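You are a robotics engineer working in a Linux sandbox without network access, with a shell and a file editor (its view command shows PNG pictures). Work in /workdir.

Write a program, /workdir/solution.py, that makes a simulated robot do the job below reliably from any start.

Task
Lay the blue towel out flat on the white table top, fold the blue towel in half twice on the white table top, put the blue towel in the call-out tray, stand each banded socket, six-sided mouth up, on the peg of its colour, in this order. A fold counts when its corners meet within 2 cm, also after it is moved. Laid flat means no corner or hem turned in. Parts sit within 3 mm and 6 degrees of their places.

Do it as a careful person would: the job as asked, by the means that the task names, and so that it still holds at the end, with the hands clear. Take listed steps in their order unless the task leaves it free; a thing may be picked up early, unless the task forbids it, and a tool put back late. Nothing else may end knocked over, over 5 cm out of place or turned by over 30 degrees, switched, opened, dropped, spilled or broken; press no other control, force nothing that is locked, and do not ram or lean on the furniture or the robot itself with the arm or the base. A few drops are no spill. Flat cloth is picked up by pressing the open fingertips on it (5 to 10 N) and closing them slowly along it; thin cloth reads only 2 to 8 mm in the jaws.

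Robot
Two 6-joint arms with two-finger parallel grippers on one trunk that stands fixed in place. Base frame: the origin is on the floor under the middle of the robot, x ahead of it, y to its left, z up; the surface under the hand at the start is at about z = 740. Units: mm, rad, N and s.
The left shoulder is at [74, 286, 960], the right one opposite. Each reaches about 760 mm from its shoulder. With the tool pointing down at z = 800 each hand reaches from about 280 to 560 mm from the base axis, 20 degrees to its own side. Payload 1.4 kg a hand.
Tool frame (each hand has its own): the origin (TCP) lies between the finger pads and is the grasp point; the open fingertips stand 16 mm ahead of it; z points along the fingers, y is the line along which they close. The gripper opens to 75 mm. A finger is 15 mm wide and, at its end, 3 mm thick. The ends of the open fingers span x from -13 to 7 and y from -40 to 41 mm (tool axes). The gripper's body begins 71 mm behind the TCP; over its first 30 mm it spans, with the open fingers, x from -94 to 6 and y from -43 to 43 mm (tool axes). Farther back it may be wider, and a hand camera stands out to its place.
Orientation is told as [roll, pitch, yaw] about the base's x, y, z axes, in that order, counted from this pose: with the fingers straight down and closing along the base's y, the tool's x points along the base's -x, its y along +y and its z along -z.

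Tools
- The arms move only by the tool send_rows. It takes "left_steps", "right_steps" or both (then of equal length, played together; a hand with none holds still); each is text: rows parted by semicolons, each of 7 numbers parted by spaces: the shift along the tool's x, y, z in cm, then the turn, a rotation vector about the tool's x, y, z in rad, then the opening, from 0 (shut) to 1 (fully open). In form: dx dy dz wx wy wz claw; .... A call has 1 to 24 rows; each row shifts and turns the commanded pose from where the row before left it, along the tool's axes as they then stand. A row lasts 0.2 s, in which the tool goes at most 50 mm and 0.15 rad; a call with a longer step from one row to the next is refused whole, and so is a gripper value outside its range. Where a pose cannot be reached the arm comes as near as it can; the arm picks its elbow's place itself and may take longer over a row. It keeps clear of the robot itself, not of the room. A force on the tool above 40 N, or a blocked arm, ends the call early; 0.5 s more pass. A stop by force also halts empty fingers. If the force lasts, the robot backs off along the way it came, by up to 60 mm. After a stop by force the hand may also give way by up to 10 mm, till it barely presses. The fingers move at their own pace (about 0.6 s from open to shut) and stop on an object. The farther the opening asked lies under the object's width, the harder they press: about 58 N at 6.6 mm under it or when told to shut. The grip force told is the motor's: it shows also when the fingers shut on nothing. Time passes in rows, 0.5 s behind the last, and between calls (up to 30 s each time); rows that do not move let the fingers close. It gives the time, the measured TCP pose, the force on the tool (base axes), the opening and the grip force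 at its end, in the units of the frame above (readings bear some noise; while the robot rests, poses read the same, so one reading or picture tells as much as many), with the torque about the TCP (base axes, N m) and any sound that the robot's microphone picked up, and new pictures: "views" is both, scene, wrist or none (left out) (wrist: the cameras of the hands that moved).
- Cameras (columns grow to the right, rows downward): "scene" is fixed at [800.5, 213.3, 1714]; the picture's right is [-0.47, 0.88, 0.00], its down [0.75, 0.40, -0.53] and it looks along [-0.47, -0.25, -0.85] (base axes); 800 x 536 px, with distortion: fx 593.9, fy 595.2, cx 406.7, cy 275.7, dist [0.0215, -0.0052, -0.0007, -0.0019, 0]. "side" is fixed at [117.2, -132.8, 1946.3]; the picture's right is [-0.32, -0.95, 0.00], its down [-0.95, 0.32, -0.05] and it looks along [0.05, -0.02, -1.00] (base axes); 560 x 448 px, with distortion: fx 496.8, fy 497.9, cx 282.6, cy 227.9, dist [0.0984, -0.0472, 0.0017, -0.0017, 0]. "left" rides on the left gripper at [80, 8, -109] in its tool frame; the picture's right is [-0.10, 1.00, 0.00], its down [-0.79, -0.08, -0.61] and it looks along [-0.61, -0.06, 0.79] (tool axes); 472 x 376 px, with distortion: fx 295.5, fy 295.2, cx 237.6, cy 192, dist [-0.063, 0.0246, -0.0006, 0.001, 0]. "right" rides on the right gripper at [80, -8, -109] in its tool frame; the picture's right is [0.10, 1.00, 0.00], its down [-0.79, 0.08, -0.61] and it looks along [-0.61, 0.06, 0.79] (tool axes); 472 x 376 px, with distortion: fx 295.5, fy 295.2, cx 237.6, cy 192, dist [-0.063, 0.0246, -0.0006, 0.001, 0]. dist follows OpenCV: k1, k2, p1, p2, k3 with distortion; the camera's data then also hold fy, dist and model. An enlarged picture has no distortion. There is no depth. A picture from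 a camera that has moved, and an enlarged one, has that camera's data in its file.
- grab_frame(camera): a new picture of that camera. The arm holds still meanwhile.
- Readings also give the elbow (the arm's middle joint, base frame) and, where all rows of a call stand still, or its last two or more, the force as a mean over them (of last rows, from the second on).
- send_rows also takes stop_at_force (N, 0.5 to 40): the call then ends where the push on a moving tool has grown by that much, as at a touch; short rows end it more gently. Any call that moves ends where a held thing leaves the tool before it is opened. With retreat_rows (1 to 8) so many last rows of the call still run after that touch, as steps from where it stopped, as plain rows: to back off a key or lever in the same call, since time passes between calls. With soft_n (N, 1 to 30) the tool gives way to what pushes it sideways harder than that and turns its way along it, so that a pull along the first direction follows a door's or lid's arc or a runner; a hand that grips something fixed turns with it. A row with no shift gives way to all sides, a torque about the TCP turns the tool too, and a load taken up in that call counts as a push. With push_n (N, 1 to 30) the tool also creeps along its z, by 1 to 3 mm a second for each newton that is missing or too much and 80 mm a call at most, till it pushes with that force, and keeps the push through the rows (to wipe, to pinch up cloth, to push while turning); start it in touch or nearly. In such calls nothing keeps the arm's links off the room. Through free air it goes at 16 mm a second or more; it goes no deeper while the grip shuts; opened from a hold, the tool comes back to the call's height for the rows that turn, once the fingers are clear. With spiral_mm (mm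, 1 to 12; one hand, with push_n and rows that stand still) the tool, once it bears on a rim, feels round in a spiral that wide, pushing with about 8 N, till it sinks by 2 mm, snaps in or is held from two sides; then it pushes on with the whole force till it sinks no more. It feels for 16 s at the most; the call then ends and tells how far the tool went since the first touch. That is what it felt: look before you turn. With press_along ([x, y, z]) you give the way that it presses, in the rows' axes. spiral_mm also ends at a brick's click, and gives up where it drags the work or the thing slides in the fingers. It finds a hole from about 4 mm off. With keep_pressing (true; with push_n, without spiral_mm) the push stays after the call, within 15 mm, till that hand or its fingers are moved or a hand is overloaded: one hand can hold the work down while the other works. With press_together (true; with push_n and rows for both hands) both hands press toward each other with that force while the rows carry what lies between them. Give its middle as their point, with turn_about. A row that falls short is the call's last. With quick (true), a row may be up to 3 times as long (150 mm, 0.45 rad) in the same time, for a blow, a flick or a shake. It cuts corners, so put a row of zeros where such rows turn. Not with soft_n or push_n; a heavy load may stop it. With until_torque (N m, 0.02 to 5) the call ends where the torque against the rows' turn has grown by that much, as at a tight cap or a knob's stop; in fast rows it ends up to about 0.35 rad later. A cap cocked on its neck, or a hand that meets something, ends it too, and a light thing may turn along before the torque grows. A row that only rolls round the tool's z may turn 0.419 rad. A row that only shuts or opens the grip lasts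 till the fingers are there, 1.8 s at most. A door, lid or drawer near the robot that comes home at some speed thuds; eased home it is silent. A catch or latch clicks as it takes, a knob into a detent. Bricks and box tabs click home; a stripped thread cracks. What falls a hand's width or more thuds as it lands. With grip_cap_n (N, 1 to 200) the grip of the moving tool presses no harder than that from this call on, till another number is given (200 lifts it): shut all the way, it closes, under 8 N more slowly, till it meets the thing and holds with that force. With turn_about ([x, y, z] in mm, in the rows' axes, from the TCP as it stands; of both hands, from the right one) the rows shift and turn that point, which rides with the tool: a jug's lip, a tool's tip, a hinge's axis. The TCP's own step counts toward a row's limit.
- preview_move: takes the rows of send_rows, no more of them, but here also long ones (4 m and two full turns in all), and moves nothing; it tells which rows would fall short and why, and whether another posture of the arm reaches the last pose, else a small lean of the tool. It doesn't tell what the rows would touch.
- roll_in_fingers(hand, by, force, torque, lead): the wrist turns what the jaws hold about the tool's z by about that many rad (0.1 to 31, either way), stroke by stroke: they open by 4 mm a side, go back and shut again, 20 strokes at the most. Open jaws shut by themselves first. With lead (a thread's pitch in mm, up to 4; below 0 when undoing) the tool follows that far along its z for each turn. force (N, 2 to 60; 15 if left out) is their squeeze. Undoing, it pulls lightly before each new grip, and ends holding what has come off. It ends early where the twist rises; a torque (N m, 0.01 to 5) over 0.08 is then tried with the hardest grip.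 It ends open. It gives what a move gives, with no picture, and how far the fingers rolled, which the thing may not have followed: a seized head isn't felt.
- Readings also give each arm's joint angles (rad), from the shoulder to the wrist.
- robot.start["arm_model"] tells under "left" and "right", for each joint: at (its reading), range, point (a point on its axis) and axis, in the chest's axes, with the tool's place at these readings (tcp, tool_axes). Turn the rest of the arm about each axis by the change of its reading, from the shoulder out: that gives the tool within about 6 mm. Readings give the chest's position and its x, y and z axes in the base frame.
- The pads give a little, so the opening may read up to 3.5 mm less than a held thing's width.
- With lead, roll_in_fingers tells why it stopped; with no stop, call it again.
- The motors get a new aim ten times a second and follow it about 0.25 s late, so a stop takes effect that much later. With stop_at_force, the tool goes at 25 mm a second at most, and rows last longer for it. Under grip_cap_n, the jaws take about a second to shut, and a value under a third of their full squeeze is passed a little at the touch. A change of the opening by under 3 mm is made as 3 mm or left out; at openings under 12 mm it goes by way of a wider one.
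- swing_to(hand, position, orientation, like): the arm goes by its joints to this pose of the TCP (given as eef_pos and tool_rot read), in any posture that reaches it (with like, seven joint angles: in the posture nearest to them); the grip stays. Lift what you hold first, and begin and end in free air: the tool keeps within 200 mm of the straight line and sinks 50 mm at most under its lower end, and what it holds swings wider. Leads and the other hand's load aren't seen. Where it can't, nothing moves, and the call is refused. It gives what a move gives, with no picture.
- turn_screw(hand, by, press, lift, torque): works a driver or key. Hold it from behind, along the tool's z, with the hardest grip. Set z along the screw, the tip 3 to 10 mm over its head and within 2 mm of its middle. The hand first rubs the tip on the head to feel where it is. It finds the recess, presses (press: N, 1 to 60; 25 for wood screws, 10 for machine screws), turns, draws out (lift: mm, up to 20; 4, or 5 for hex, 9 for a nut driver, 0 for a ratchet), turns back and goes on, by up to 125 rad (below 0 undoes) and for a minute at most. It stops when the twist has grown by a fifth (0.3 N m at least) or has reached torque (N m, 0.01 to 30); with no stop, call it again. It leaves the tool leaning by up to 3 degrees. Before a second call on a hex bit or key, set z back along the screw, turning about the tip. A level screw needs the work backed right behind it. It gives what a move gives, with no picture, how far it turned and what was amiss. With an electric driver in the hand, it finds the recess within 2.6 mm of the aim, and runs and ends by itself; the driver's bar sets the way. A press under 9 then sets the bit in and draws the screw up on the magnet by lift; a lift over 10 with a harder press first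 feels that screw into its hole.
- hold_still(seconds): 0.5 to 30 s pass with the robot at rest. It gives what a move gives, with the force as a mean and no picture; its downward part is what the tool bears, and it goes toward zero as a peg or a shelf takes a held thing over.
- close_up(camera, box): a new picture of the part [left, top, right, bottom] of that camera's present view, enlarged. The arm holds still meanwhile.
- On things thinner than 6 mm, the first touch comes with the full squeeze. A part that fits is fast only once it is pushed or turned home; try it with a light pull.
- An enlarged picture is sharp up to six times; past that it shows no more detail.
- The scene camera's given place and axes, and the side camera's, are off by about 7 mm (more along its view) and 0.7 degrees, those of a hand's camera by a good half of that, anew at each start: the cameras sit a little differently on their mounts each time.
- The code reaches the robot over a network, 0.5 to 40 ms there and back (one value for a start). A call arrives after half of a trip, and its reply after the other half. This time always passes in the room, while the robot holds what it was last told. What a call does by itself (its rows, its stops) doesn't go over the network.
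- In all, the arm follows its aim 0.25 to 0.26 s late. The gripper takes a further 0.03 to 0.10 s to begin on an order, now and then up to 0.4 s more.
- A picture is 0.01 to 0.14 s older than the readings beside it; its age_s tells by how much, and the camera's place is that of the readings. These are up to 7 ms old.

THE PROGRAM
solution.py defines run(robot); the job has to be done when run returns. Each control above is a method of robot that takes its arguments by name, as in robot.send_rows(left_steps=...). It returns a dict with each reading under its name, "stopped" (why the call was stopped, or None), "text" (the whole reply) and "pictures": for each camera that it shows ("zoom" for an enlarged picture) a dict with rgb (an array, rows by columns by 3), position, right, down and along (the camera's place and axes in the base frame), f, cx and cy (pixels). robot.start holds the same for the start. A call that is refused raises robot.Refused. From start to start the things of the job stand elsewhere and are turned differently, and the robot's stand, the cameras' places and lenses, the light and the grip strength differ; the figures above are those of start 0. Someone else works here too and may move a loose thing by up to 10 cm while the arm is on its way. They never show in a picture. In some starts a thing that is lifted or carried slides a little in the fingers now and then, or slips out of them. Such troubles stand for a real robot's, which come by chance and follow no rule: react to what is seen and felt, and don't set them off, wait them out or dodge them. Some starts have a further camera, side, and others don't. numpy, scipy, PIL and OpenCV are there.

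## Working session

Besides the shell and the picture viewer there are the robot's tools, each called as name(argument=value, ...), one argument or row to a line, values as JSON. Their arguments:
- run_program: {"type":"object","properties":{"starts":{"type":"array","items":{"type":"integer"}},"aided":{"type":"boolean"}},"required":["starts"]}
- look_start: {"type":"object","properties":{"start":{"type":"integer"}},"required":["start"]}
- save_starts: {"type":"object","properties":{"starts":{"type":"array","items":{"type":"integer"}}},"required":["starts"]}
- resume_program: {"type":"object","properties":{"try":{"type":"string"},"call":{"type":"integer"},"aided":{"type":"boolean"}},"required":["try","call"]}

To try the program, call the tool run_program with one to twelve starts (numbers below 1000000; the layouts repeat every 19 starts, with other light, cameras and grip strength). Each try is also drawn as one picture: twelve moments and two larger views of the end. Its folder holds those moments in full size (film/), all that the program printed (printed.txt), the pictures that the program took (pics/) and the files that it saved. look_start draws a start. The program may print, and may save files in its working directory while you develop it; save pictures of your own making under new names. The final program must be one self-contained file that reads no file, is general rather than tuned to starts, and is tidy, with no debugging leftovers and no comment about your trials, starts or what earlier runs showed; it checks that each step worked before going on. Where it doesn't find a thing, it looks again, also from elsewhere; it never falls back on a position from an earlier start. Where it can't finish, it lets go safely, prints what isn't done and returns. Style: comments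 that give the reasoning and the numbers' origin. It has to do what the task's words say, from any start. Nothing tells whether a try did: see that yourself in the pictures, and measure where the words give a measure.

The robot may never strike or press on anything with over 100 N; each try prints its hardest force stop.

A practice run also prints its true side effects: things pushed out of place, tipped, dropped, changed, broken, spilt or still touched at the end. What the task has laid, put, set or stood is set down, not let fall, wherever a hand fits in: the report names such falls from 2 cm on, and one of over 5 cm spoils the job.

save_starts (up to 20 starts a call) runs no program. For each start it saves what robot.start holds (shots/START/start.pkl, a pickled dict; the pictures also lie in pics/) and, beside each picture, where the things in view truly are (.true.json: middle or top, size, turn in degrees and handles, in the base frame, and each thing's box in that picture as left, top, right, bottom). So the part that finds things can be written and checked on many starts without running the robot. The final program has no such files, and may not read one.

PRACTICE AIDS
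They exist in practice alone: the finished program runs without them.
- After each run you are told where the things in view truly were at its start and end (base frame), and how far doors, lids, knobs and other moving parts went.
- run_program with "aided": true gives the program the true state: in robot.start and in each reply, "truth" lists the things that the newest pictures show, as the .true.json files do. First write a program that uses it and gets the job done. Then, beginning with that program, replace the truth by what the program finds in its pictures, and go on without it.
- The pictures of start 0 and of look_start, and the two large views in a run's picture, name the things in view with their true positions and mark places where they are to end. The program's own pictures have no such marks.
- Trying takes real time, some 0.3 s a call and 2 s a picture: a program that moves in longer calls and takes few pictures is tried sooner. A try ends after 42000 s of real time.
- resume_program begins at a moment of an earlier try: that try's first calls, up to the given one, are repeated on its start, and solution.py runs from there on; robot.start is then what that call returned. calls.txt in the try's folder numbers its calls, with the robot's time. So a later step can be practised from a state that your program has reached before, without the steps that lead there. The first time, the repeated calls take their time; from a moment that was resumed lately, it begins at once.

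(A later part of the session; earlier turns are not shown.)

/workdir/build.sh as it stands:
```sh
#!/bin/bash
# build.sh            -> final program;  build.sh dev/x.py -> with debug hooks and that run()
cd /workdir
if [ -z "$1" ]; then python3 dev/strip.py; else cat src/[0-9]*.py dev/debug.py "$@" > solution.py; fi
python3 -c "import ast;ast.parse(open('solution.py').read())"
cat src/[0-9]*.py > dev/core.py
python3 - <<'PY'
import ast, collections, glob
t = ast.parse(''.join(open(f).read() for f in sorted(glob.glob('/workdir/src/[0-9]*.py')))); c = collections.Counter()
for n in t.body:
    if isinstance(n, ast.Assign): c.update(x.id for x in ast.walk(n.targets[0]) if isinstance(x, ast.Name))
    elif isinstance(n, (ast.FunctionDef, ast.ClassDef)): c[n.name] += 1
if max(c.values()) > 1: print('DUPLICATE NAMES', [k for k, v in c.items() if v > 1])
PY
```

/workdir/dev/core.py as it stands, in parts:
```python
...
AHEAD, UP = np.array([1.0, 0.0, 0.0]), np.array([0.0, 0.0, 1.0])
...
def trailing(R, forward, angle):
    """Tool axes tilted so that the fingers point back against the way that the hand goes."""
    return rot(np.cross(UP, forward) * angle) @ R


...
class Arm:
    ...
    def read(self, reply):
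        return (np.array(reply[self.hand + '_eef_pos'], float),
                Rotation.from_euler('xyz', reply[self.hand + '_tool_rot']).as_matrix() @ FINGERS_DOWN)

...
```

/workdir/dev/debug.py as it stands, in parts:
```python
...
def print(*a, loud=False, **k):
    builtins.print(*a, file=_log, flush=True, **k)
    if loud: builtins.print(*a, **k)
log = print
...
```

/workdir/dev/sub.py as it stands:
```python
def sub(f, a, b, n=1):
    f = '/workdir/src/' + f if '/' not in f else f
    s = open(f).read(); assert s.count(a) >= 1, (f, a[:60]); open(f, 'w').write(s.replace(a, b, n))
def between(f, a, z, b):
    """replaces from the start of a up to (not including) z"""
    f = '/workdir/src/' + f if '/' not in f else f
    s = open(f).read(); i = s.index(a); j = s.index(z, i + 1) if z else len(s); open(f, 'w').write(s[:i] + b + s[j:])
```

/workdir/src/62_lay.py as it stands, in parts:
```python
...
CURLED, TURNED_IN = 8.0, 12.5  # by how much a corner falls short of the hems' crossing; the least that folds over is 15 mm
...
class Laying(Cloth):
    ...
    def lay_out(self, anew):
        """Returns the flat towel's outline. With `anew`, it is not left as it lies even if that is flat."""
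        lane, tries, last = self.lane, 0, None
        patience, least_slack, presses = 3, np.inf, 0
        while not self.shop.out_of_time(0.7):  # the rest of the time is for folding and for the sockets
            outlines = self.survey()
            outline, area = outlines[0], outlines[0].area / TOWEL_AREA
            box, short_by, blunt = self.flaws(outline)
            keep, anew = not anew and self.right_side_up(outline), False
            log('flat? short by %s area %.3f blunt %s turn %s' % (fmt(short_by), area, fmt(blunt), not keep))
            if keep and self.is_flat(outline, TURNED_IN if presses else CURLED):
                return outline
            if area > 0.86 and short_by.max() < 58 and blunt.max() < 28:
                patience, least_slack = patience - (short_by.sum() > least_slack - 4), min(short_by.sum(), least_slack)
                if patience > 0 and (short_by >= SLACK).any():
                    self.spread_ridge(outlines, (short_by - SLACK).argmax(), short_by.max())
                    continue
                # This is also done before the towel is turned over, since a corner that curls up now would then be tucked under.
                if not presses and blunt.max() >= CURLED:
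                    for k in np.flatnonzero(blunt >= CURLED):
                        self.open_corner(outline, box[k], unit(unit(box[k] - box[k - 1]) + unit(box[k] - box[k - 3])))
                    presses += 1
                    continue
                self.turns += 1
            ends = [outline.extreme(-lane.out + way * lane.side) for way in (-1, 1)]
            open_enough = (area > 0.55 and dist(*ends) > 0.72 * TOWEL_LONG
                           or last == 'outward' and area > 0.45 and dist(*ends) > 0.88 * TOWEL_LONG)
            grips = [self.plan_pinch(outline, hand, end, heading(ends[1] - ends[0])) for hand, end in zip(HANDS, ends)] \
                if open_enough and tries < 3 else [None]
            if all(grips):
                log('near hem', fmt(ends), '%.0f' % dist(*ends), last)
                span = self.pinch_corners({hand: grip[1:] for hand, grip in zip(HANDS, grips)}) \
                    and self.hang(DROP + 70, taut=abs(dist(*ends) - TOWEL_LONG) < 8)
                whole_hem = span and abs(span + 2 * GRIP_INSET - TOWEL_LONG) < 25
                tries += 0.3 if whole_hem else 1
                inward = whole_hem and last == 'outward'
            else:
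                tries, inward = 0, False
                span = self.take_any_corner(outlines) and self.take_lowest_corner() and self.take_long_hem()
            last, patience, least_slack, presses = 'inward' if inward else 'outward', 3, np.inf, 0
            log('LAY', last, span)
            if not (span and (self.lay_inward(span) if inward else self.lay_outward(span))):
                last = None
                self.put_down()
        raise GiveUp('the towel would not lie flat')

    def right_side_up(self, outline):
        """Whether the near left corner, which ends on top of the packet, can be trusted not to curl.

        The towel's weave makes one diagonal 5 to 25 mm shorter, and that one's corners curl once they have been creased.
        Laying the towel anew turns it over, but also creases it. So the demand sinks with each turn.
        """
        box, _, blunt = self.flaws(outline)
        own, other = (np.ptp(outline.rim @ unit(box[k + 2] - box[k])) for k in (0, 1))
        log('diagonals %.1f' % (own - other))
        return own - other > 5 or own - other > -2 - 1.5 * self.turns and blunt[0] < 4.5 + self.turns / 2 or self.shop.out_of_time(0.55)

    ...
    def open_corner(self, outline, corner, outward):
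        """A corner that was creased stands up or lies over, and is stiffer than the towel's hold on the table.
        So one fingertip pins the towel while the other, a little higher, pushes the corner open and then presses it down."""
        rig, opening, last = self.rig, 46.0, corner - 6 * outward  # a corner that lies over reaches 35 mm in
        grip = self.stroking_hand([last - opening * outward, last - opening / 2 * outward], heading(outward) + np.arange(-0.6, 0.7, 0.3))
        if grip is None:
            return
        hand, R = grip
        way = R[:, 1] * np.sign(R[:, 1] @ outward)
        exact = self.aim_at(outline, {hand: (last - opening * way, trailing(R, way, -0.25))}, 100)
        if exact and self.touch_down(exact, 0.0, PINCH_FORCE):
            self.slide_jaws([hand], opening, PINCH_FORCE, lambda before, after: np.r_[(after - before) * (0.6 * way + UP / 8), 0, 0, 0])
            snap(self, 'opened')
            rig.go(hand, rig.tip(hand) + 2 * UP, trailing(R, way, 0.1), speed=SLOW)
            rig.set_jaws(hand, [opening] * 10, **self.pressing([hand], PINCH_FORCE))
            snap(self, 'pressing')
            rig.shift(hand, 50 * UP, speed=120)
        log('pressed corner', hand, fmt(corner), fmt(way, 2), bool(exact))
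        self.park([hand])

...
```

View /workdir/tmp/a.png

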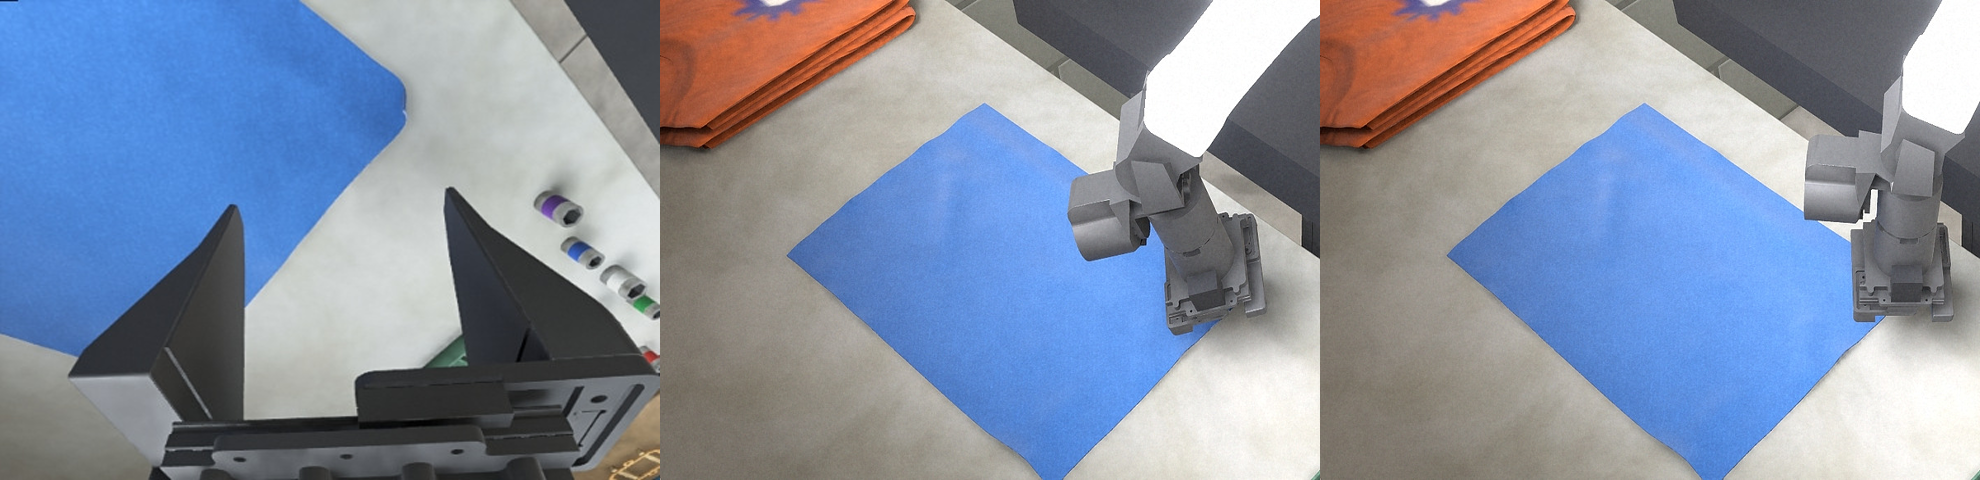

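```bash
cd /workdir/dev && python3 - <<'EOF'
from sub import *
sub('62_lay.py', "self.rig, 46.0, corner - 6 * outward", "self.rig, 42.0, corner - 9 * outward")
sub('62_lay.py', "trailing(R, way, -0.25))}", "trailing(R, way, -0.13))}")
sub('62_lay.py', "(0.6 * way + UP / 8)", "(way + 0.13 * UP) / 2")
s=open('p55.py').read().replace('28.0','18.0'); open('p55.py','w').write(s)
EOF
cd .. && ./build.sh dev/p55.py && cd dev && python3 q.py 131_start72 163 "k=0,spoil=1,loud=1"
```

```text
(no output)
```

resume_program(
  try="131_start72",
  call=163,
  aided=true,
)

```text
start 72: the program ran to its end; ended at 363 s after 34 calls; force stops 0; side effects: none; picture: runs/155_start72/film.png
truly, at the start (base frame, mm): blue towel middle [383.0, 101.0, 765.0], its own corners [[455.0, 214.0, 743.0], [404.0, 139.0, 741.0], [330.0, -45.0, 742.0], [309.0, 132.0, 741.0]], 21% lying open; white table top top [500.0, -170.0, 740.0], turned 90.0 degrees; call-out tray top [479.0, 380.0, 744.0], turned -90.0 degrees; red banded socket middle [272.0, 468.0, 755.0], turned -108.0 degrees; blue banded socket middle [237.0, 223.0, 755.0], turned 94.0 degrees; green banded socket middle [232.0, 360.0, 755.0], turned -119.0 degrees; yellow banded socket middle [271.0, 330.0, 755.0], turned 13.0 degrees; purple banded socket middle [200.0, 59.0, 755.0], turned 52.0 degrees; orange banded socket middle [213.0, 506.0, 755.0], turned -102.0 degrees; white banded socket middle [231.0, 300.0, 755.0], turned 97.0 degrees; black banded socket middle [272.0, 516.0, 755.0], turned -73.0 degrees; pink banded socket middle [204.0, 450.0, 755.0], turned -109.0 degrees; call-out tray middle [445.0, 380.0, 754.0], turned -90.0 degrees
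truly, at the end (base frame, mm): blue towel middle [385.0, -192.0, 741.0], its own corners [[526.0, 30.0, 741.0], [235.0, 18.0, 751.0], [245.0, -415.0, 741.0], [537.0, -395.0, 741.0]], 100% lying open; white table top top [500.0, -170.0, 740.0], turned 90.0 degrees; call-out tray top [479.0, 380.0, 744.0], turned -90.0 degrees; red banded socket middle [272.0, 468.0, 755.0], turned -108.0 degrees; blue banded socket middle [237.0, 223.0, 755.0], turned 94.0 degrees; green banded socket middle [232.0, 360.0, 755.0], turned -119.0 degrees; yellow banded socket middle [271.0, 330.0, 755.0], turned 13.0 degrees; purple banded socket middle [225.0, 162.0, 755.0], turned 18.0 degrees; orange banded socket middle [213.0, 506.0, 755.0], turned -102.0 degrees; white banded socket middle [231.0, 300.0, 755.0], turned 97.0 degrees; black banded socket middle [272.0, 516.0, 755.0], turned -73.0 degrees; pink banded socket middle [204.0, 450.0, 755.0], turned -109.0 degrees
EXP {'run': '131_start72', 'call': 163, 'k': 0, 'spoil': 1, 'loud': 1}
start [[534,23,741],[248,13,755],[245,-416,741],[537,-401,741]] [-3,2,4,-2] [10,2,6,2] #165
spoilt [[528,29,741],[243,12,755],[244,-415,741],[536,-396,741]] [-3,3,2,-2] [11,1,6,2] #180
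opened [[527,29,741],[236,18,751],[244,-415,741],[536,-396,741]] [-2,3,1,-1] [4,1,6,1] #197
```

```bash
cd /workdir && sed -n '/^spoilt/,/^opened/p' runs/155_start72/log.txt | cut -c1-170
```

```text
spoilt [[528,29,741],[243,12,755],[244,-415,741],[536,-396,741]] [-3,3,2,-2] [11,1,6,2] #180
  #181 t343 r23 l [285,-14,845] F[-1,-1,1] o74.9 g0 
as_seen [-2.119,-0.426,-0.006,-0.001] 50 1.00
  #184 t345 r3 l [265,-15,784] F[1,0,3] o0.0 g35 
  #185 t346 r3 l [265,-15,752] F[-1,1,2] o0.0 g35 
  #186 t346 r1 l [265,-15,747] F[-4,4,2] o0.0 g35 
  #187 t349 r8 l [264,-16,743] F[-2,3,8] o0.0 g35 
  #188 t351 r11 l [250,-7,745] F[2,-1,11] o42.2 g0 
SNAP opened 189     towel [[527,29,741],[236,14,746],[244,-415,741],[536,-396,741]] 0.98 top 749.0 apart ['293', '526']
  #190 t352 r2 l [251,-6,745] F[2,-2,5] o42.2 g0 
  #191 t355 r10 l [250,-6,744] F[3,0,11] o42.2 g0 
SNAP pressing 192     towel [[527,29,741],[235,16,740],[244,-415,741],[536,-396,741]] 0.99 top 749.0 apart ['293', '526']
  #193 t356 r3 l [248,-2,789] F[1,0,-2] o42.2 g0 
pressed corner left [231,21,742] [-0.71,0.7,0.0] True
  #194 t358 r9 l [250,-3,1079] F[0,0,-2] o74.9 g0 
  #195 t363 r21 l [-95,573,939] F[4,-5,-2] o74.9 g0 
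survey at 197 2
     towel [[527,29,741],[236,18,751],[244,-415,741],[536,-396,741]] 1.0 top 751.0 apart ['293', '526']
opened [[527,29,741],[236,18,751],[244,-415,741],[536,-396,741]] [-2,3,1,-1] [4,1,6,1] #197
```

```bash
cd /workdir/dev && python3 - <<'EOF'
from sub import *
sub('62_lay.py', "        patience, least_slack, presses = 3, np.inf, 0\n", "        patience, least_slack, pressed = 3, np.inf, np.inf  # pressed: how blunt the corners were when they were last opened\n")
sub('62_lay.py', "TURNED_IN if presses else CURLED", "TURNED_IN if pressed < np.inf else CURLED")
sub('62_lay.py', "if not presses and blunt.max() >= CURLED:", "if CURLED <= blunt.max() < pressed - 3:")
sub('62_lay.py', "                    presses += 1\n", "                    pressed = blunt.max()\n")
sub('62_lay.py', "last, patience, least_slack, presses = 'inward' if inward else 'outward', 3, np.inf, 0", "last, patience, least_slack, pressed = 'inward' if inward else 'outward', 3, np.inf, np.inf")
sub('62_lay.py', "blunt[0] < 4.5 + self.turns / 2", "blunt[0] < 3.5 + self.turns / 4")
EOF
sed -n 15,90p ../src/62_lay.py; cat p32.py; for s in 56 89; do grep -E "^flat\?|^LAY|^lowest|^span|^hem ends|^near hem|#[0-9]+ t.*(left the|force|blocked|short)" ../runs/152_start$s/log.txt | cut -c1-170 | head -50; done
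```

```text
DROP = TOWEL_SHORT - HELD  # how far the towel hangs under a pinched long hem


class Laying(Cloth):
    """Hangs the towel from a long hem and draws it onto the table, till it lies flat.

    What hung lowest comes to lie cleanly. So the towel is first drawn outward, which leaves
    clean corners on the near side, and then by those toward the robot.
    """

    def __init__(self, shop):
        super().__init__(shop)
        self.known_corner, self.missed_corners, self.turns = None, [], 0
        self.random = np.random.default_rng(0)  # varies the choice of corner, so that a failure is not repeated

    def lay_out(self, anew):
        """Returns the flat towel's outline. With `anew`, it is not left as it lies even if that is flat."""
        lane, tries, last = self.lane, 0, None
        patience, least_slack, pressed = 3, np.inf, np.inf  # pressed: how blunt the corners were when they were last opened
        while not self.shop.out_of_time(0.7):  # the rest of the time is for folding and for the sockets
            outlines = self.survey()
            outline, area = outlines[0], outlines[0].area / TOWEL_AREA
            box, short_by, blunt = self.flaws(outline)
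            keep, anew = not anew and self.right_side_up(outline), False
            log('flat? short by %s area %.3f blunt %s turn %s' % (fmt(short_by), area, fmt(blunt), not keep))
            if keep and self.is_flat(outline, TURNED_IN if pressed < np.inf else CURLED):
                return outline
            if area > 0.86 and short_by.max() < 58 and blunt.max() < 28:
                patience, least_slack = patience - (short_by.sum() > least_slack - 4), min(short_by.sum(), least_slack)
                if patience > 0 and (short_by >= SLACK).any():
                    self.spread_ridge(outlines, (short_by - SLACK).argmax(), short_by.max())
                    continue
                # This is also done before the towel is turned over, since a corner that curls up now would then be tucked under.
                if CURLED <= blunt.max() < pressed - 3:
                    for k in np.flatnonzero(blunt >= CURLED):
                        self.open_corner(outline, box[k], unit(unit(box[k] - box[k - 1]) + unit(box[k] - box[k - 3])))
                    pressed = blunt.max()
                    continue
                self.turns += 1
            ends = [outline.extreme(-lane.out + way * lane.side) for way in (-1, 1)]
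            open_enough = (area > 0.55 and dist(*ends) > 0.72 * TOWEL_LONG
                           or last == 'outward' and area > 0.45 and dist(*ends) > 0.88 * TOWEL_LONG)
            grips = [self.plan_pinch(outline, hand, end, heading(ends[1] - ends[0])) for hand, end in zip(HANDS, ends)] \
                if open_enough and tries < 3 else [None]
            if all(grips):
                log('near hem', fmt(ends), '%.0f' % dist(*ends), last)
                span = self.pinch_corners({hand: grip[1:] for hand, grip in zip(HANDS, grips)}) \
                    and self.hang(DROP + 70, taut=abs(dist(*ends) - TOWEL_LONG) < 8)
                whole_hem = span and abs(span + 2 * GRIP_INSET - TOWEL_LONG) < 25
                tries += 0.3 if whole_hem else 1
                inward = whole_hem and last == 'outward'
            else:
                tries, inward = 0, False
                span = self.take_any_corner(outlines) and self.take_lowest_corner() and self.take_long_hem()
            last, patience, least_slack, pressed = 'inward' if inward else 'outward', 3, np.inf, np.inf
            log('LAY', last, span)
            if not (span and (self.lay_inward(span) if inward else self.lay_outward(span))):
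                last = None
                self.put_down()
        raise GiveUp('the towel would not lie flat')

    def right_side_up(self, outline):
        """Whether the near left corner, which ends on top of the packet, can be trusted not to curl.

        The towel's weave makes one diagonal 5 to 25 mm shorter, and that one's corners curl once they have been creased.
        Laying the towel anew turns it over, but also creases it. So the demand sinks with each turn.
        """
        box, _, blunt = self.flaws(outline)
        own, other = (np.ptp(outline.rim @ unit(box[k + 2] - box[k])) for k in (0, 1))
        log('diagonals %.1f' % (own - other))
        return own - other > 5 or own - other > -2 - 1.5 * self.turns and blunt[0] < 3.5 + self.turns / 4 or self.shop.out_of_time(0.55)

    def flaws(self, outline):
        """The corners from the near left on, how short the sides are and how blunt the corners.
        A hem turned in makes a side short, a corner turned in leaves it blunt."""
        box = outline.rectangle(self.lane.side)
_run = run
_T = Towel.__init__
def _dT(self, shop):
    save_state(shop.rig, Dbg.cal, edge=vars(shop.edge), lane=vars(shop.lane), sockets=shop.sockets); print('towel begins at', Dbg.n, 't%.0f' % shop.rig.reply['clock'], 'lane', fmt(shop.lane.origin), fmt(shop.lane.out, 2), shop.lane.depth)
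    Dbg.verbose = True; Dbg.shop = shop; _T(self, shop)
Towel.__init__ = _dT
_L = Laying.lay_out
def _dL(self, anew):
    o = _L(self, anew); metrics('flat', self); return o
Laying.lay_out = _dL
@guarded
def run(robot):
    global TIME_LIMIT
    TIME_LIMIT = 3600
    if round(float(robot.start['pictures']['scene']['position'][0]), 1) in [833.1, 693.9, 1014.3]:
        robot.start['pictures'].pop('side', None); print('NO SIDE', 'side' in robot.start['pictures'], loud=True)
    _run(robot); Dbg.rig.look('scene')
    print('RES end t%.0f' % Dbg.rig.reply['clock'], 'cpu %.0f' % time.process_time(), 'wall %.0f' % (time.time() - Dbg.t0), loud=True)
flat? short by [366,63,348,50] area 0.157 blunt [12,1,14,3] turn True
  #61 t108 r11 r [340,-23,742] F[-1,0,1] o6.5 g1 stopped in row 8 (right hand): the held thing left the tool; the commanded pose is now the measured one
lowest [391,-128,1031]
span 371.6700082217852
hem ends 
hem ends 
LAY outward None
flat? short by [19,179,65,204] area 0.358 blunt [14,8,14,2] turn True
lowest [409,-225,1078]
lowest [425,-201,1078]
LAY outward None
flat? short by [241,18,246,3] area 0.310 blunt [120,6,11,4] turn True
lowest [365,-138,1057]
lowest [480,-112,963]
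lowest [446,-97,862]
LAY outward False
flat? short by [151,181,179,161] area 0.302 blunt [10,12,8,0] turn True
lowest [402,-119,1101]
span 233.8559843428502
hem ends 
LAY outward None
flat? short by [187,136,254,48] area 0.417 blunt [5,13,5,8] turn False
lowest [401,-132,1092]
span 471.6301187717943
hem ends [371,-323,742] 0.39 0.67 [372,-324,742] 0.20 0.81
hem ends [560,-305,742] 0.96 0.07 [530,-273,742] 0.97 0.64
span 375.7776528643792
LAY outward 375.7776528643792
flat? short by [46,162,8,110] area 0.423 blunt [126,5,21,1] turn True
lowest [422,-160,1069]
lowest [389,-114,1094]
span 448.46430146077034
hem ends [465,-312,742] 0.98 0.19 [467,-306,742] 0.98 0.14
span 383.2503377139231
LAY outward 383.2503377139231
flat? short by [60,108,18,172] area 0.534 blunt [3,5,2,12] turn True
near hem [[398,-11,742],[307,-413,742]] 412 outward
span 426.48509346685097
LAY outward 426.48509346685097
flat? short by [-17,128,-28,192] area 0.386 blunt [1,91,14,20] turn False
lowest [384,-154,1030]
lowest [533,-131,946]
  #516 t962 r3 l [566,-131,1020] F[1,3,0] o75.0 g0 stopped in row 3 (left hand): the arm was blocked (forearm on the other arm); the commanded pose is now the me
lowest [528,-79,842]
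LAY outward False
flat? short by [83,227,76,142] area 0.374 blunt [11,3,8,35] turn False
  #555 t1040 r11 r [419,-95,739] F[0,0,3] o10.9 g1 stopped in row 7 (right hand): the held thing left the tool; the commanded pose is now the measured one
lowest [445,-178,1070]
lowest [434,-150,1071]
span 487.6257792190014
flat? short by [317,37,354,38] area 0.222 blunt [17,12,17,4] turn True
lowest [438,-211,1071]
lowest [429,-174,1082]
span 411.75868144770413
hem ends 
hem ends [266,-563,742] 0.89 0.86 [266,-564,742] 0.79 0.92
LAY outward None
flat? short by [54,90,24,35] area 0.489 blunt [167,7,2,1] turn True
  #137 t238 r11 r [299,-533,744] F[2,-2,1] o6.9 g0 stopped in row 8 (right hand): the held thing left the tool; the commanded pose is now the measured one
lowest [423,-159,1072]
span 432.3593975507781
hem ends [446,-534,742] 0.88 0.73 [445,-533,742] 0.94 0.82
span 383.3610620262975
LAY outward 383.3610620262975
flat? short by [40,133,20,137] area 0.556 blunt [18,11,3,2] turn True
near hem [[387,-207,742],[331,-631,742]] 428 outward
LAY outward False
flat? short by [56,131,9,139] area 0.549 blunt [14,9,3,7] turn True
lowest [407,-208,1115]
span 327.8098942790193
hem ends [457,-518,742] 0.72 0.63 [456,-518,742] 0.93 0.75
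span 363.28956047002623
LAY outward 363.28956047002623
flat? short by [79,95,39,133] area 0.549 blunt [3,7,3,20] turn True
lowest [386,-238,1074]
span 442.2679015375144
hem ends [458,-560,742] 0.73 0.56 [457,-560,742] 0.78 0.72
hem ends [329,-569,742] 0.95 0.22 [319,-576,742] 0.83 0.57
span 399.3248177347996
LAY outward 399.3248177347996
flat? short by [12,98,-1,126] area 0.622 blunt [18,5,2,5] turn True
near hem [[312,-252,742],[291,-646,742]] 395 outward
span 336.1072457536141
LAY outward 336.1072457536141
flat? short by [5,111,-1,110] area 0.633 blunt [3,6,3,1] turn False
near hem [[298,-149,742],[306,-577,742]] 428 outward
span 385.41044257357737
LAY inward 385.41044257357737
flat? short by [-4,0,2,0] area 1.004 blunt [1,5,1,21] turn False
flat? short by [-4,0,1,-1] area 1.006 blunt [1,5,1,19] turn False
near hem [[200,-191,742],[193,-625,742]] 433 pressed
span 391.6553041743012
LAY outward 391.6553041743012
flat? short by [2,92,0,106] area 0.675 blunt [24,3,1,7] turn True
near hem [[334,-199,742],[293,-621,742]] 425 outward
span 382.90737928365934
LAY inward 382.90737928365934
flat? short by [-1,0,-1,2] area 1.003 blunt [18,2,3,5] turn True
near hem [[202,-196,742],[192,-622,742]] 426 inward
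span 391.5085235213607
```

```bash
cd /workdir/dev && grep -n "" ../runs/152_start56/log.txt | sed -n '/lowest \[384,-154,1030\]/,/LAY outward False/p' | cut -c1-210; grep -n "def lowest_point" -A40 ../src/*.py | cut -d- -f3- ; python3 - <<'EOF'
import glob,numpy as np
for d in sorted(glob.glob('/workdir/runs/1[345]*_start*')):
    try: L=open(d+'/log.txt').read().split('\n')
    except OSError: continue
    k=0
    for i,l in enumerate(L):
        if l.startswith('LAY'): k=0
        if l.startswith('lowest') and L[i+1].startswith('     towel'):
            k+=1
            p=np.array(eval(l.split()[1])); c=np.array(eval(L[i+1].split()[1])); e=np.linalg.norm(c-p,axis=1).min()
            if e>25 or p[2]<980: print(d[-11:],k,p,'%.0f'%e,c[c[:,2].argmin()])
        if 'blocked' in l: print(d[-11:],l[:200])
EOF
```

```text
438:lowest [384,-154,1030]
439:     towel [[311,-237,1347],[386,-185,1393],[389,-149,1034],[385,-186,1097]] 0.1 top 1427.0 apart ['102', '361']
440:  #494 t920 r7 l [396,-174,1048] F[-3,3,0] o75.0 g0 
441:  #495 t922 r5 l [396,-174,1047] F[0,0,0] o12.1 g54 
442:  #496 t923 r3 l [397,-174,1048] F[0,-1,0] o74.5 g0 
443:  #497 t925 r7 l [310,-41,1041] F[2,-3,-1] o74.5 g0 
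444:  #498 t931 r24 r [519,-70,1157] F[-4,-6,-4] o2.4 g55 
445:  #499 t932 r3 r [526,-29,1133] F[5,2,-3] o2.4 g56 
446:FELL SHORT 0.9
447:  #500 t938 r24 r [507,-51,1128] F[4,8,3] o2.4 g56 
448:  #501 t938 r2 r [507,-51,1128] F[4,5,1] o2.4 g56 
449:  #502 t940 r3 l [269,31,1047] F[1,-2,-1] o74.5 g0 
450:  #505 t943 r16 l [351,25,1023] F[-4,2,-1] o74.5 g0 
451:FELL SHORT 4.6
452:  #508 t946 r6 l [327,19,1006] F[0,0,1] o74.5 g0 
453:  #511 t949 r5 l [490,-36,982] F[-2,1,1] o74.5 g0 
454:lowest [533,-131,946]
455:     towel [[557,-1,1000],[532,-56,1131],[483,-39,795],[517,-58,741]] 0.1 top 1156.0 apart ['144', '390']
456:  #514 t953 r8 l [563,-136,1009] F[-8,21,1] o74.5 g0 
457:FELL SHORT 1.1
458:  #515 t960 r5 l [563,-136,1010] F[-2,17,2] o34.2 g56 
459:  #516 t962 r3 l [566,-131,1020] F[1,3,0] o75.0 g0 stopped in row 3 (left hand): the arm was blocked (forearm on the other arm); the commanded pose is now the me
460:  #517 t963 r7 l [478,2,1010] F[4,-2,-4] o75.0 g0 
461:  #518 t969 r24 r [501,-76,1058] F[4,3,2] o2.4 g56 
462:  #519 t972 r12 r [499,-54,1129] F[-2,-1,-3] o2.4 g56 
463:  #520 t973 r4 l [417,53,962] F[2,-1,-2] o75.0 g0 
464:  #523 t978 r12 l [561,144,878] F[-1,-1,3] o75.0 g0 
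465:  #526 t982 r12 l [342,40,905] F[1,-1,-3] o75.0 g0 
466:  #529 t985 r4 l [451,35,895] F[-2,0,2] o75.0 g0 
467:lowest [528,-79,842]
468:     towel [[515,59,1088],[509,-28,1124],[500,6,776],[479,-1,741]] 0.08 top 1147.0 apart ['94', '385']
469:  #532 t990 r10 l [541,-97,868] F[-2,2,2] o75.0 g0 
470:  #533 t992 r5 l [541,-97,868] F[-2,1,0] o32.0 g56 
471:  #534 t993 r3 l [541,-97,867] F[-1,0,2] o74.6 g0 
472:  #535 t995 r7 l [455,33,911] F[4,-1,-5] o74.6 g0 
473:  #536 t996 r1 r [499,-54,1130] F[1,1,0] o2.4 g56 
474:LAY outward False
../src/50_outline.py:195:def lowest_point(views, held, clear_of_fingers):
    """The lowest point of the cloth that hangs from `held`, carved from a hand camera's views, or None.

    A single view gives no depth; the cloth is then taken to hang straight under the hand.
    """
    cell = 3.0
    points = Plan(at_height(held, 0), 135, cell).points() + np.arange(held[2] - 545, held[2] - 110, cell)[:, None, None, None] * UP
    cloth, seen = np.ones(points.shape[:-1], bool), 0
    for view in views:
        blue = view.sample(points, ndimage.maximum_filter(np.float32(hanging_cloth(view)), 5))
        clear = clear_of_fingers(view, points)
        cloth &= ~clear | (blue > 0.5)
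        seen = seen + clear
    if len(views) == 1:
        cloth &= np.abs((points - held) @ unit(at_height(held - views[0].p, 0))) < 6
    parts, count = ndimage.label(cloth & (seen >= min(len(views), 3)), np.ones((3, 3, 3)))
    if not count:
        return None
    sizes = np.bincount(parts.ravel())
    towel = points[(parts > 0) & (sizes[parts] > 0.1 * sizes[1:].max())]
    bottom = towel[:, 2].min()
    tip = towel[towel[:, 2].argmin()]
    return at_height(towel[(towel[:, 2] < bottom + 20) & (dist(towel, tip) < 25)].mean(0), bottom + cell)
131_start47   #195 t377 r24 l [388,691,815] F[0,0,0] o74.8 g0 | r [47,-658,925] F[-1,0,0] o75.1 g0 stopped in row 24 (left hand): the arm was blocked; the commanded pose is now the measured one
131_start50 1 [ 419 -143 1029] 26 [ 445 -139 1032]
131_start57 1 [ 402 -197 1040] 89 [ 397 -295 1069]
131_start57 1 [ 363 -122 1023] 62 [ 448 -265 1060]
131_start57 2 [ 587 -181  929] 202 [627 -48 741]
131_start57 3 [ 514 -119  851] 126 [ 595 -103  741]
131_start57 1 [ 348 -211 1055] 27 [ 374 -241 1059]
131_start57 1 [ 387 -211 1074] 29 [ 413 -223 1078]
131_start66 2 [ 439 -188 1092] 38 [ 455 -220 1079]
131_start71 2 [ 438 -163  906] 158 [545 -59 747]
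131_start71 3 [539 -89 861] 121 [526 -18 764]
131_start81 1 [ 364 -186 1021] 62 [ 328 -257 1041]
131_start81 2 [ 552 -240  914] 149 [ 573 -152  753]
131_start81 3 [ 539 -122  820] 82 [ 587 -136  755]
131_start83 2 [ 571 -198  947] 98 [ 571 -118  827]
131_start83 3 [508 -98 865] 56 [516 -10 807]
131_start83 1 [ 381 -184 1070] 44 [ 375 -140 1071]
147_start40 2 [ 437 -119  951] 115 [493 -56 769]
147_start40 1 [ 344 -154 1066] 67 [ 395 -233 1070]
147_start41 1 [ 418 -170 1099] 55 [ 433 -217 1075]
147_start43 1 [ 403 -190 1032] 55 [ 447 -222 1038]
147_start44 1 [ 417 -163 1092] 35 [ 419 -196 1082]
147_start44 1 [ 361 -168 1035] 56 [ 350 -222 1047]
147_start44 1 [ 343 -101 1071] 47 [ 328 -145 1080]
147_start44 2 [ 327 -130 1073] 60 [ 303 -184 1081]
147_start44 1 [ 321  -84 1063] 89 [ 302 -166 1091]
147_start44 2 [ 318  -75 1058] 146 [ 298 -216 1090]
147_start44 3 [ 350 -128 1064] 39 [ 326 -143 1091]
147_start47 1 [ 395 -102 1088] 42 [ 434 -154 1095]
147_start47 3 [ 387  -70 1089] 92 [ 444 -202 1095]
147_start48 1 [ 367 -148 1034] 60 [ 342 -202 1042]
147_start48 2 [ 470 -167  936] 108 [540 -89 763]
147_start48 1 [ 443 -187 1048] 53 [ 348 -269 1072]
147_start48 2 [ 458 -171  947] 95 [ 429 -177  741]
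147_start48 2 [ 492 -171  936] 77 [ 571 -140  802]
147_start57 1 [ 384 -195 1054] 34 [ 397 -221 1036]
147_start83 2 [ 515 -153  956] 87 [ 522 -108  786]
147_start83 1 [ 414 -165 1043] 70 [ 430 -231 1059]
147_start89 2 [ 433 -179 1085] 28 [ 432 -197 1064]
152_start41 1 [ 395 -144 1089] 61 [ 436 -187 1103]
152_start43 1 [ 380 -142 1035] 64 [ 429 -182 1044]
152_start47 2 [481 -78 983] 80 [597 -85 745]
152_start47 3 [467 -31 894] 82 [591 -72 746]
152_start48 1 [ 380 -159 1033] 88 [ 350 -241 1044]
152_start48 2 [ 475 -196  936] 60 [ 444 -128  741]
152_start54 1 [ 422 -222 1078] 26 [ 417 -197 1071]
152_start56 1 [ 365 -138 1057] 105 [ 433 -234 1066]
152_start56 2 [ 480 -112  963] 23 [473 -73 789]
152_start56 3 [446 -97 862] 71 [529 -52 781]
152_start56 1 [ 402 -119 1101] 120 [ 459 -220 1149]
152_start56 2 [ 389 -114 1094] 48 [ 404 -152 1068]
152_start56 2 [ 533 -131  946] 143 [517 -58 741]
152_start56   #516 t962 r3 l [566,-131,1020] F[1,3,0] o75.0 g0 stopped in row 3 (left hand): the arm was blocked (forearm on the other arm); the commanded pose is now the me
152_start56 3 [528 -79 842] 111 [479  -1 741]
152_start57 1 [ 380 -150 1012] 46 [ 410 -184 1005]
152_start83 1 [ 363 -104 1063] 121 [ 410 -212 1034]
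152_start83 2 [ 343  -91 1053] 97 [ 392 -173 1035]
152_start83 3 [ 360  -95 1060] 131 [ 407 -215 1034]
```

```bash
cd /workdir && sed -n 95,182p src/30_rig.py; sed -n 225,345p src/30_rig.py; grep -n "" runs/152_start56/log.txt | sed -n 420,438p | cut -c1-120; sed -n 498,499p runs/152_start56/calls.txt | cut -c1-600
```

```text
    def pose(self, hand):
        p, R = self.arms[hand].true_pose(self.joints(hand))
        return p + R @ FINGER_END, R

    def tip(self, hand):
        return self.pose(hand)[0]

    def axes(self, hand):
        return self.pose(hand)[1]

    def opening(self, hand):
        return self.reply[hand + '_opening']

    def joints_at(self, hand, tip, R):
        return self.arms[hand].motor_joints(tip - R @ FINGER_END, R)

    def room(self, hand, tip, R, opening=FULL_OPENING):
        """How freely the hand takes the pose: rad to a joint's stop, with 100 mm to chest or table counted as 1."""
        q = self.joints_at(hand, tip, R)
        joints = min((q - JOINT_LOW).min(), (JOINT_HIGH - q).min())
        if joints < 0:
            return joints
        points, guard = hull(tip, R), np.inf
        if points[:, 0].min() < GUARDED[1, 0] + 100:  # the robot goes by its motors' readings
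            guard = guard_gap(*motor_pose(hand, q))
        mast = dist(tip - 257 * R[:, 2], [0, 0]) - 130  # the wrist must stay off the post between the shoulders
        shoulder = min(dist(part[part[:, 2] < 1050], SHOULDER[hand]).min(initial=200) - least  # and the hand off its arm's foot
                       for part, least in ((points, 70), (hull(tip, R, JAW_SLIDES), 97)))
        low = np.vstack([points, hull(tip, R, FINGER_BASES + np.sign(FINGER_BASES) * [0, opening / 2, 0])])
        gap = min(guard, chest_gap(points).min(), (low[:, 2] - self.ground(low)).min(), mast, shoulder)
        return min(joints, gap / 100)

    def body(self, hand, tip, R):
        """Points all along the arm and round the hand."""
        points, _ = chain(hand, self.joints_at(hand, tip, R))
        return np.vstack([np.linspace(a, b, 5) for a, b in zip(points, points[1:])] + [hull(tip, R)])

    def arm_gap(self, poses):
        """Between the two arms. Under some 45 mm the robot holds them back, and does not tell."""
        left, right = (self.body(hand, *(poses.get(hand) or self.pose(hand))) for hand in HANDS)
        return np.linalg.norm(left[:, None] - right, axis=-1).min()

    def leg(self, hand, begin, end, count):
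        """Motor joints along a straight line, or along an even joint move if the line leaves the reach."""
        parts = np.arange(1, count + 1) / count
        line = np.array([self.joints_at(hand, *pose_between(begin, end, share)) for share in parts])
        first = self.joints_at(hand, *begin)
        jumps = np.abs(np.diff(np.vstack([first, line]), axis=0)).max()
        if (line > JOINT_LOW).all() and (line < JOINT_HIGH).all() and jumps < 0.5:
            return line
        return first + parts[:, None] * (np.clip(line[-1], JOINT_LOW + 0.02, JOINT_HIGH - 0.02) - first)

    def move(self, paths, speed=200.0, rest=0):
        """Leads the hands through their poses together, at `speed` mm a second at most.

        Each move starts from the measured pose, so what the soft joints fell short of before is
        made good. Returns why the move ended early, or None.
        """
        paths = {hand: [self.pose(hand)] + [self.within_reach(hand, *pose, margin=0.0) for pose in path] for hand, path in paths.items()}
        poses = {hand: [self.arms[hand].read(self.reply)] for hand in paths}
        for k in range(1, max(map(len, paths.values()))):
            ends = {hand: (path[min(k - 1, len(path) - 1)], path[min(k, len(path) - 1)]) for hand, path in paths.items()}
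            count, over = 1, max(max(np.linalg.norm(b[0] - a[0]) / (0.2 * speed),
                                     np.linalg.norm(rotvec(a[1].T @ b[1])) / ROW_TURN) for a, b in ends.values())
            for _ in range(4):  # where the joints lead, the hand goes farther than the straight line
                count = int(np.clip(np.ceil(count * over), 1, 100))
                legs = {hand: [motor_pose(hand, q) for q in self.leg(hand, *ends[hand], count)] for hand in paths}
                legs = {hand: [skirting(*pose) for pose in leg[:-1]] + leg[-1:] for hand, leg in legs.items()}
                over = max(row_share(a, b) for hand in paths for a, b in zip(poses[hand][-1:] + legs[hand], legs[hand]))
                if over <= 1:
                    break
            for step in range(count):
                parts = int(np.ceil(max(row_share(poses[hand][-1], legs[hand][step]) for hand in paths) + 1e-6))
                for hand in paths:
                    poses[hand] += [pose_between(poses[hand][-1], legs[hand][step], (part + 1) / parts) for part in range(parts)]
        rows = {hand: [row(a, b, self.jaws[hand]) for a, b in zip(chain_, chain_[1:] + chain_[-1:] * rest)] for hand, chain_ in poses.items()}
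        for first in range(0, max(map(len, rows.values())), ROWS_PER_CALL):
            stopped = self.send({hand: part[first:first + ROWS_PER_CALL] for hand, part in rows.items()})
            # A row that falls short ends its call unannounced, and later rows would start from the wrong place.
            off = max(row_share(self.arms[hand].read(self.reply), chain_[:first + ROWS_PER_CALL + 1][-1]) for hand, chain_ in poses.items())
            if stopped or off > 0.7:
                log('FELL SHORT' if not stopped else 'stopped', '%.1f' % off)
                return stopped or FELL_SHORT
        return None

    def send(self, rows, **options):
        self.at_rest = False
        """Poses on the side of a place, as high as the hand reaches with its fingers nearly down."""
        bearings = np.clip(heading(place - SHOULDER[hand]), -1.3, 1.3) + np.arange(-1.2, 1.21, 0.2)
        poses = [(at_height(SHOULDER[hand] + reach * toward(bearing), z), rot(np.cross(toward(bearing), UP) * lean) @ aim(bearing + roll))
                 for bearing, roll, (reach, z, lean) in product(bearings, np.arange(-1.8, 1.81, 0.45), LOOKOUTS)]
        return [pose for pose in poses if self.room(hand, *pose) > 0.08]

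    def look_at(self, name, points):
        """An enlarged picture that just holds the points, as far as the camera covers them."""
        self.steady(name)
        whole = self.outlook(name)
        uv = np.clip(whole.pixels(points).reshape(-1, 2), 0, whole.size)
        share = np.clip((np.ptp(uv, axis=0) / whole.size).max(), 1 / 6, 1)  # sharp up to six times (task)
        half = share * whole.size / 2
        middle = np.clip((uv.min(0) + uv.max(0)) / 2, half, whole.size - half)
        box = [int(v) for v in np.r_[middle - half, middle + half]]
        picture = self.call('close_up', camera=name, box=box)['pictures']['zoom']
        return View(picture, *self.camera_pose(name))

    def parked(self, hand):
        """Swung out and back, an arm hides nothing of the table, not even from a camera over the robot's back."""
        yaw = 2.1 if hand == 'left' else -2.1
        return at_height(SHOULDER[hand] + 315 * toward(yaw), 940), aim(yaw)

    def park(self, hands=HANDS):
        """Parks the hands together, one by one if they stop each other, and by their joints if an arm has got stuck."""
        def away(group):
            return [hand for hand in group if np.linalg.norm(self.tip(hand) - self.parked(hand)[0]) > 30]

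        for group in [hands] + [[hand] for hand in hands] * 2:
            if away(group):
                self.jaws.update({hand: FULL_OPENING for hand in away(group)})
                self.move({hand: self.way_to(hand, *self.parked(hand)) for hand in away(group)}, speed=240)
        for hand in away(hands):
            self.swing_free(hand)

    def swing_free(self, hand):
        """Near the end of its reach an elbow can snap through and jam, bent the wrong way; only a move by the joints
        undoes that. As it may sink by 50 mm (task), the shoulder alone first lifts a low hand."""
        q, rise = self.joints(hand), int((TABLE_Z + 200 - self.tip(hand)[2]) / 30)
        if rise > 0:
            self.send({hand: [row(motor_pose(hand, q), motor_pose(hand, q - [0, 0.05, 0, 0, 0, 0]), self.jaws[hand])] * rise})
        tcp, R = motor_pose(hand, self.joints_at(hand, *self.parked(hand)))
        with suppress(self.robot.Refused):
            if self.tip(hand)[2] > TABLE_Z + 60:
                self.call('swing_to', hand=hand, position=tcp.tolist(), like=list(self.robot.start[hand + '_joint angles']),
                          orientation=Rotation.from_matrix(R @ FINGERS_DOWN).as_euler('xyz').tolist())
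        log('SWUNG', hand, fmt(self.tip(hand)))

    def way_to(self, hand, tip, R, over=TABLE_Z + 130):
        """Poses that rise, travel and sink. The default height clears even the crumpled towel.

        The travel keeps on an arc round the shoulder, as a straight line could cut the chest.
        """
        now, R0 = self.pose(hand)
        way = []
        if now[2] < over - 15:
            way.append(self.within_reach(hand, at_height(now, over), R0))
        a, b = now - SHOULDER[hand], tip - SHOULDER[hand]
        if abs(wrap(heading(b) - heading(a))) > 0.9:
            q = (self.joints_at(hand, *(way[-1] if way else (now, R0)))
                 + self.joints_at(hand, *self.within_reach(hand, at_height(tip, max(over, tip[2])), R))) / 2
            p, middle = self.arms[hand].true_pose(q)
            p = p + middle @ FINGER_END
            way.append(self.within_reach(hand, at_height(p, max(p[2], over)), middle))
        if tip[2] < over - 15:
            way.append(self.within_reach(hand, at_height(tip, over), R))
        return way + [(tip, R)]

    def within_reach(self, hand, tip, R, margin=0.08):
        """The pose itself, or one moved off the chest, or with the fingers leaning outward, then raised, then drawn in, as little as needed."""
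        for ahead in range(0, 45 if chest_gap(tip) < 100 else 1, 4):
            if self.room(hand, tip + ahead * AHEAD, R, self.jaws[hand]) > margin:
                return tip + ahead * AHEAD, R
        outward = unit(at_height(tip - SHOULDER[hand], 0))
        for short in (0, 25, 50, 100):
            for rise in range(0, 100, 12):
                for lean in np.arange(0, 1.5, 0.05):
                    pose = tip + rise * UP - short * outward, rot(np.cross(outward, UP) * lean) @ R
                    if self.room(hand, *pose, self.jaws[hand]) > margin:
                        return pose
        return tip, R

    def reached(self, hand, tip):
        return np.linalg.norm(self.tip(hand) - tip) < 15  # the soft joints rest up to a centimetre off (task)

    def clear_of_fingers(self, hand, view, points):
        """Which points the hand's camera sees past its open fingers."""
        place, axes = self.arms[hand].camera_in_tool()
        sight = (points - view.p) @ view.R @ axes.T
        # Where the sight lines pass the fingers' face that is turned to the camera.
        _, y, z = np.moveaxis(place + sight * ((FINGER_APEX[0, 0] - place[0]) / np.minimum(sight[..., :1], -1e-3)), -1, 0)
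        return view.shows(points) & ((z > 24) | ((np.abs(y) < 32) & (z > -30)))

    def carry_poses(self, hand, points, yaw):
        """Poses through the points with one yaw, as near to the wanted one as the arm allows."""
        best = (np.inf, None)
        for turn in sorted(np.arange(-3.0, 3.1, 0.2), key=abs):
            poses = [self.within_reach(hand, point, aim(yaw + turn)) for point in points]
            miss = max(np.linalg.norm(pose[0] - point) + 1000 * (self.room(hand, *pose) < 0.05) for pose, point in zip(poses, points))
            best = min(best, (miss + 25 * abs(turn), poses), key=lambda choice: choice[0])
            if best[0] <= 25 * abs(turn) + 5:
                break
        return best[1]

    def least_lean(self, hand, points, yaw):
        """The least lean with which level jaws reach all the points, or None."""
        for lean in list(np.arange(0, 0.85, 0.05)) + [-0.1, -0.2, -0.3]:
            if all(self.room(hand, point, aim(yaw, lean)) > 0.06 for point in points):
                return lean
        return None
420:diagonals -0.5
421:flat? short by [-17,128,-28,192] area 0.386 blunt [1,91,14,20] turn False
422:  #466 t878 r17 r [359,-307,808] F[0,0,2] o75.0 g0 
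423:  #469 t880 r1 r [345,-316,782] F[0,1,1] o47.9 g0 
424:  #470 t881 r3 r [346,-318,753] F[-1,0,2] o47.9 g0 
425:  #471 t882 r1 r [345,-318,747] F[1,-1,1] o47.9 g0 
426:  #472 t884 r8 r [345,-318,738] F[-2,0,9] o47.9 g0 
427:  #473 t888 r11 r [344,-316,738] F[-2,-1,10] o2.6 g56 
428:  #474 t889 r2 r [346,-316,764] F[1,-1,-3] o2.6 g56 
429:  #475 t894 r24 r [375,-197,1417] F[0,-1,-5] o2.4 g56 
430:  #476 t896 r2 r [373,-199,1496] F[-1,0,-7] o2.4 g56 
431:  #477 t901 r24 l [305,191,1012] F[0,2,1] o75.0 g0 
432:  #478 t903 r7 l [260,-11,1046] F[-1,0,3] o75.0 g0 
433:  #481 t906 r4 r [374,-199,1395] F[0,2,4] o2.4 g56 
434:  #482 t907 r2 l [257,-15,1046] F[0,2,0] o75.0 g0 
435:  #485 t910 r6 l [402,4,1048] F[-6,1,-1] o75.0 g0 
436:  #488 t913 r6 l [234,-93,1047] F[0,2,1] o75.0 g0 
437:  #491 t916 r4 l [335,-80,1028] F[0,0,1] o75.0 g0 
438:lowest [384,-154,1030]
498 930.9 s send_rows
499 932.0 s send_rows
```

```bash
cd /workdir/dev && cat off.py; cat smoke.py; grep -n "def aim" -A6 ../src/10_geometry.py
```

```text
import sys, pickle, glob, json
sys.path.insert(0, '/workdir/dev')
from core import *
np.set_printoptions(suppress=True, linewidth=200, precision=1)
def fmt(a, n=0):
    a = np.round(np.asarray(a, float), n)
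    return str((a.astype(int) if n == 0 else a).tolist()).replace(' ', '')
import core
core.fmt = fmt; core.Q = {}; core.log = lambda *a, **k: None
def views(run):
    out = {}
    for d in pickle.load(open('/workdir/runs/%s/views.pkl' % run, 'rb')):
        pic = dict(d['pic']); f = glob.glob('/workdir/runs/%s/v%03d_%s.*g' % (run, d['n'], d['name'])); im = cv2.imread(f[0]) if f else None
        if im is None: continue
        pic['rgb'] = im[..., ::-1].copy()
        v = View(pic, d['p'], d['R']); v.d = d; v.name = d['name']; v.n = d['n']; out[d['n']] = v
    return out
def start(n): return pickle.load(open('/workdir/shots/%d/start.pkl' % n, 'rb'))
def save(name, rgb): cv2.imwrite('/workdir/tmp/' + name, np.clip(np.nan_to_num(rgb), 0, 255).astype(np.uint8)[..., ::-1])
def rig_of(run):
    s = pickle.load(open('/workdir/runs/%s/state.pkl' % run, 'rb')); rig = Rig.__new__(Rig); rig.fixed = s['fixed']; rig.arms = {}; rig.jaws = {h: 75.0 for h in HANDS}
    for h in HANDS:
        a = Arm.__new__(Arm); a.hand = h; a.error, a.mount = s['arms'][h]; rig.arms[h] = a
    shop = Shop.__new__(Shop); shop.rig, shop.rail = rig, Rail(*s['rail']); rig.ground = shop.ground
    shop.edge = TableEdge.__new__(TableEdge); vars(shop.edge).update(s['edge']); shop.lane = Lane.__new__(Lane); vars(shop.lane).update(s['lane']); shop.sockets = dict(s['sockets']); shop.bay_filling = 10.0
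    return rig, shop, s
"""Static checks of solution.py, and a run up to its first call."""
import ast, builtins, pickle, os, symtable
src = open('/workdir/solution.py').read(); os.makedirs('/workdir/tmp/smoke', exist_ok=True); os.chdir('/workdir/tmp/smoke')
G = {'__name__': 'smoke'}; exec(compile(src, 'solution.py', 'exec'), G)
def walk(t):
    yield t
    for c in t.get_children(): yield from walk(c)
print('undefined', sorted({s.get_name() for t in walk(symtable.symtable(src, 's', 'exec')) for s in t.get_symbols() if s.is_global() and s.is_referenced() and s.get_name() not in G and not hasattr(builtins, s.get_name())}))
tree = ast.parse(src)
have = {n.attr for n in ast.walk(tree) if isinstance(n, ast.Attribute) and isinstance(n.ctx, ast.Store)} | {n.name for n in ast.walk(tree) if isinstance(n, ast.FunctionDef)} | {n.id for c in ast.walk(tree) if isinstance(c, ast.ClassDef) for a in c.body if isinstance(a, ast.Assign) for n in ast.walk(a.targets[0]) if isinstance(n, ast.Name)}
own = ('self', 'rig', 'shop', 'lane', 'outline', 'view', 'rail', 'bed', 'plans')
name = lambda v: v.id if isinstance(v, ast.Name) else v.attr if isinstance(v, ast.Attribute) else None
print('attrs', sorted({n.attr for n in ast.walk(tree) if isinstance(n, ast.Attribute) and name(n.value) in own} - have))
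class Stop(BaseException): pass
class Robot:
    class Refused(Exception): pass
    start = pickle.load(open('/workdir/shots/1/start.pkl', 'rb'))
    def __getattr__(s, k): raise Stop
try: G['run'](Robot())
except Stop: print('reached first call')
58:def aim(yaw, lean=0.0):
59-    """Tool axes with the fingers leaning from straight down toward `yaw`; the jaws close level."""
60-    return rot([0, 0, yaw]) @ rot([0, -lean, 0]) @ FINGERS_DOWN
61-
62-
63-def trailing(R, forward, angle):
64-    """Tool axes tilted so that the fingers point back against the way that the hand goes."""
```

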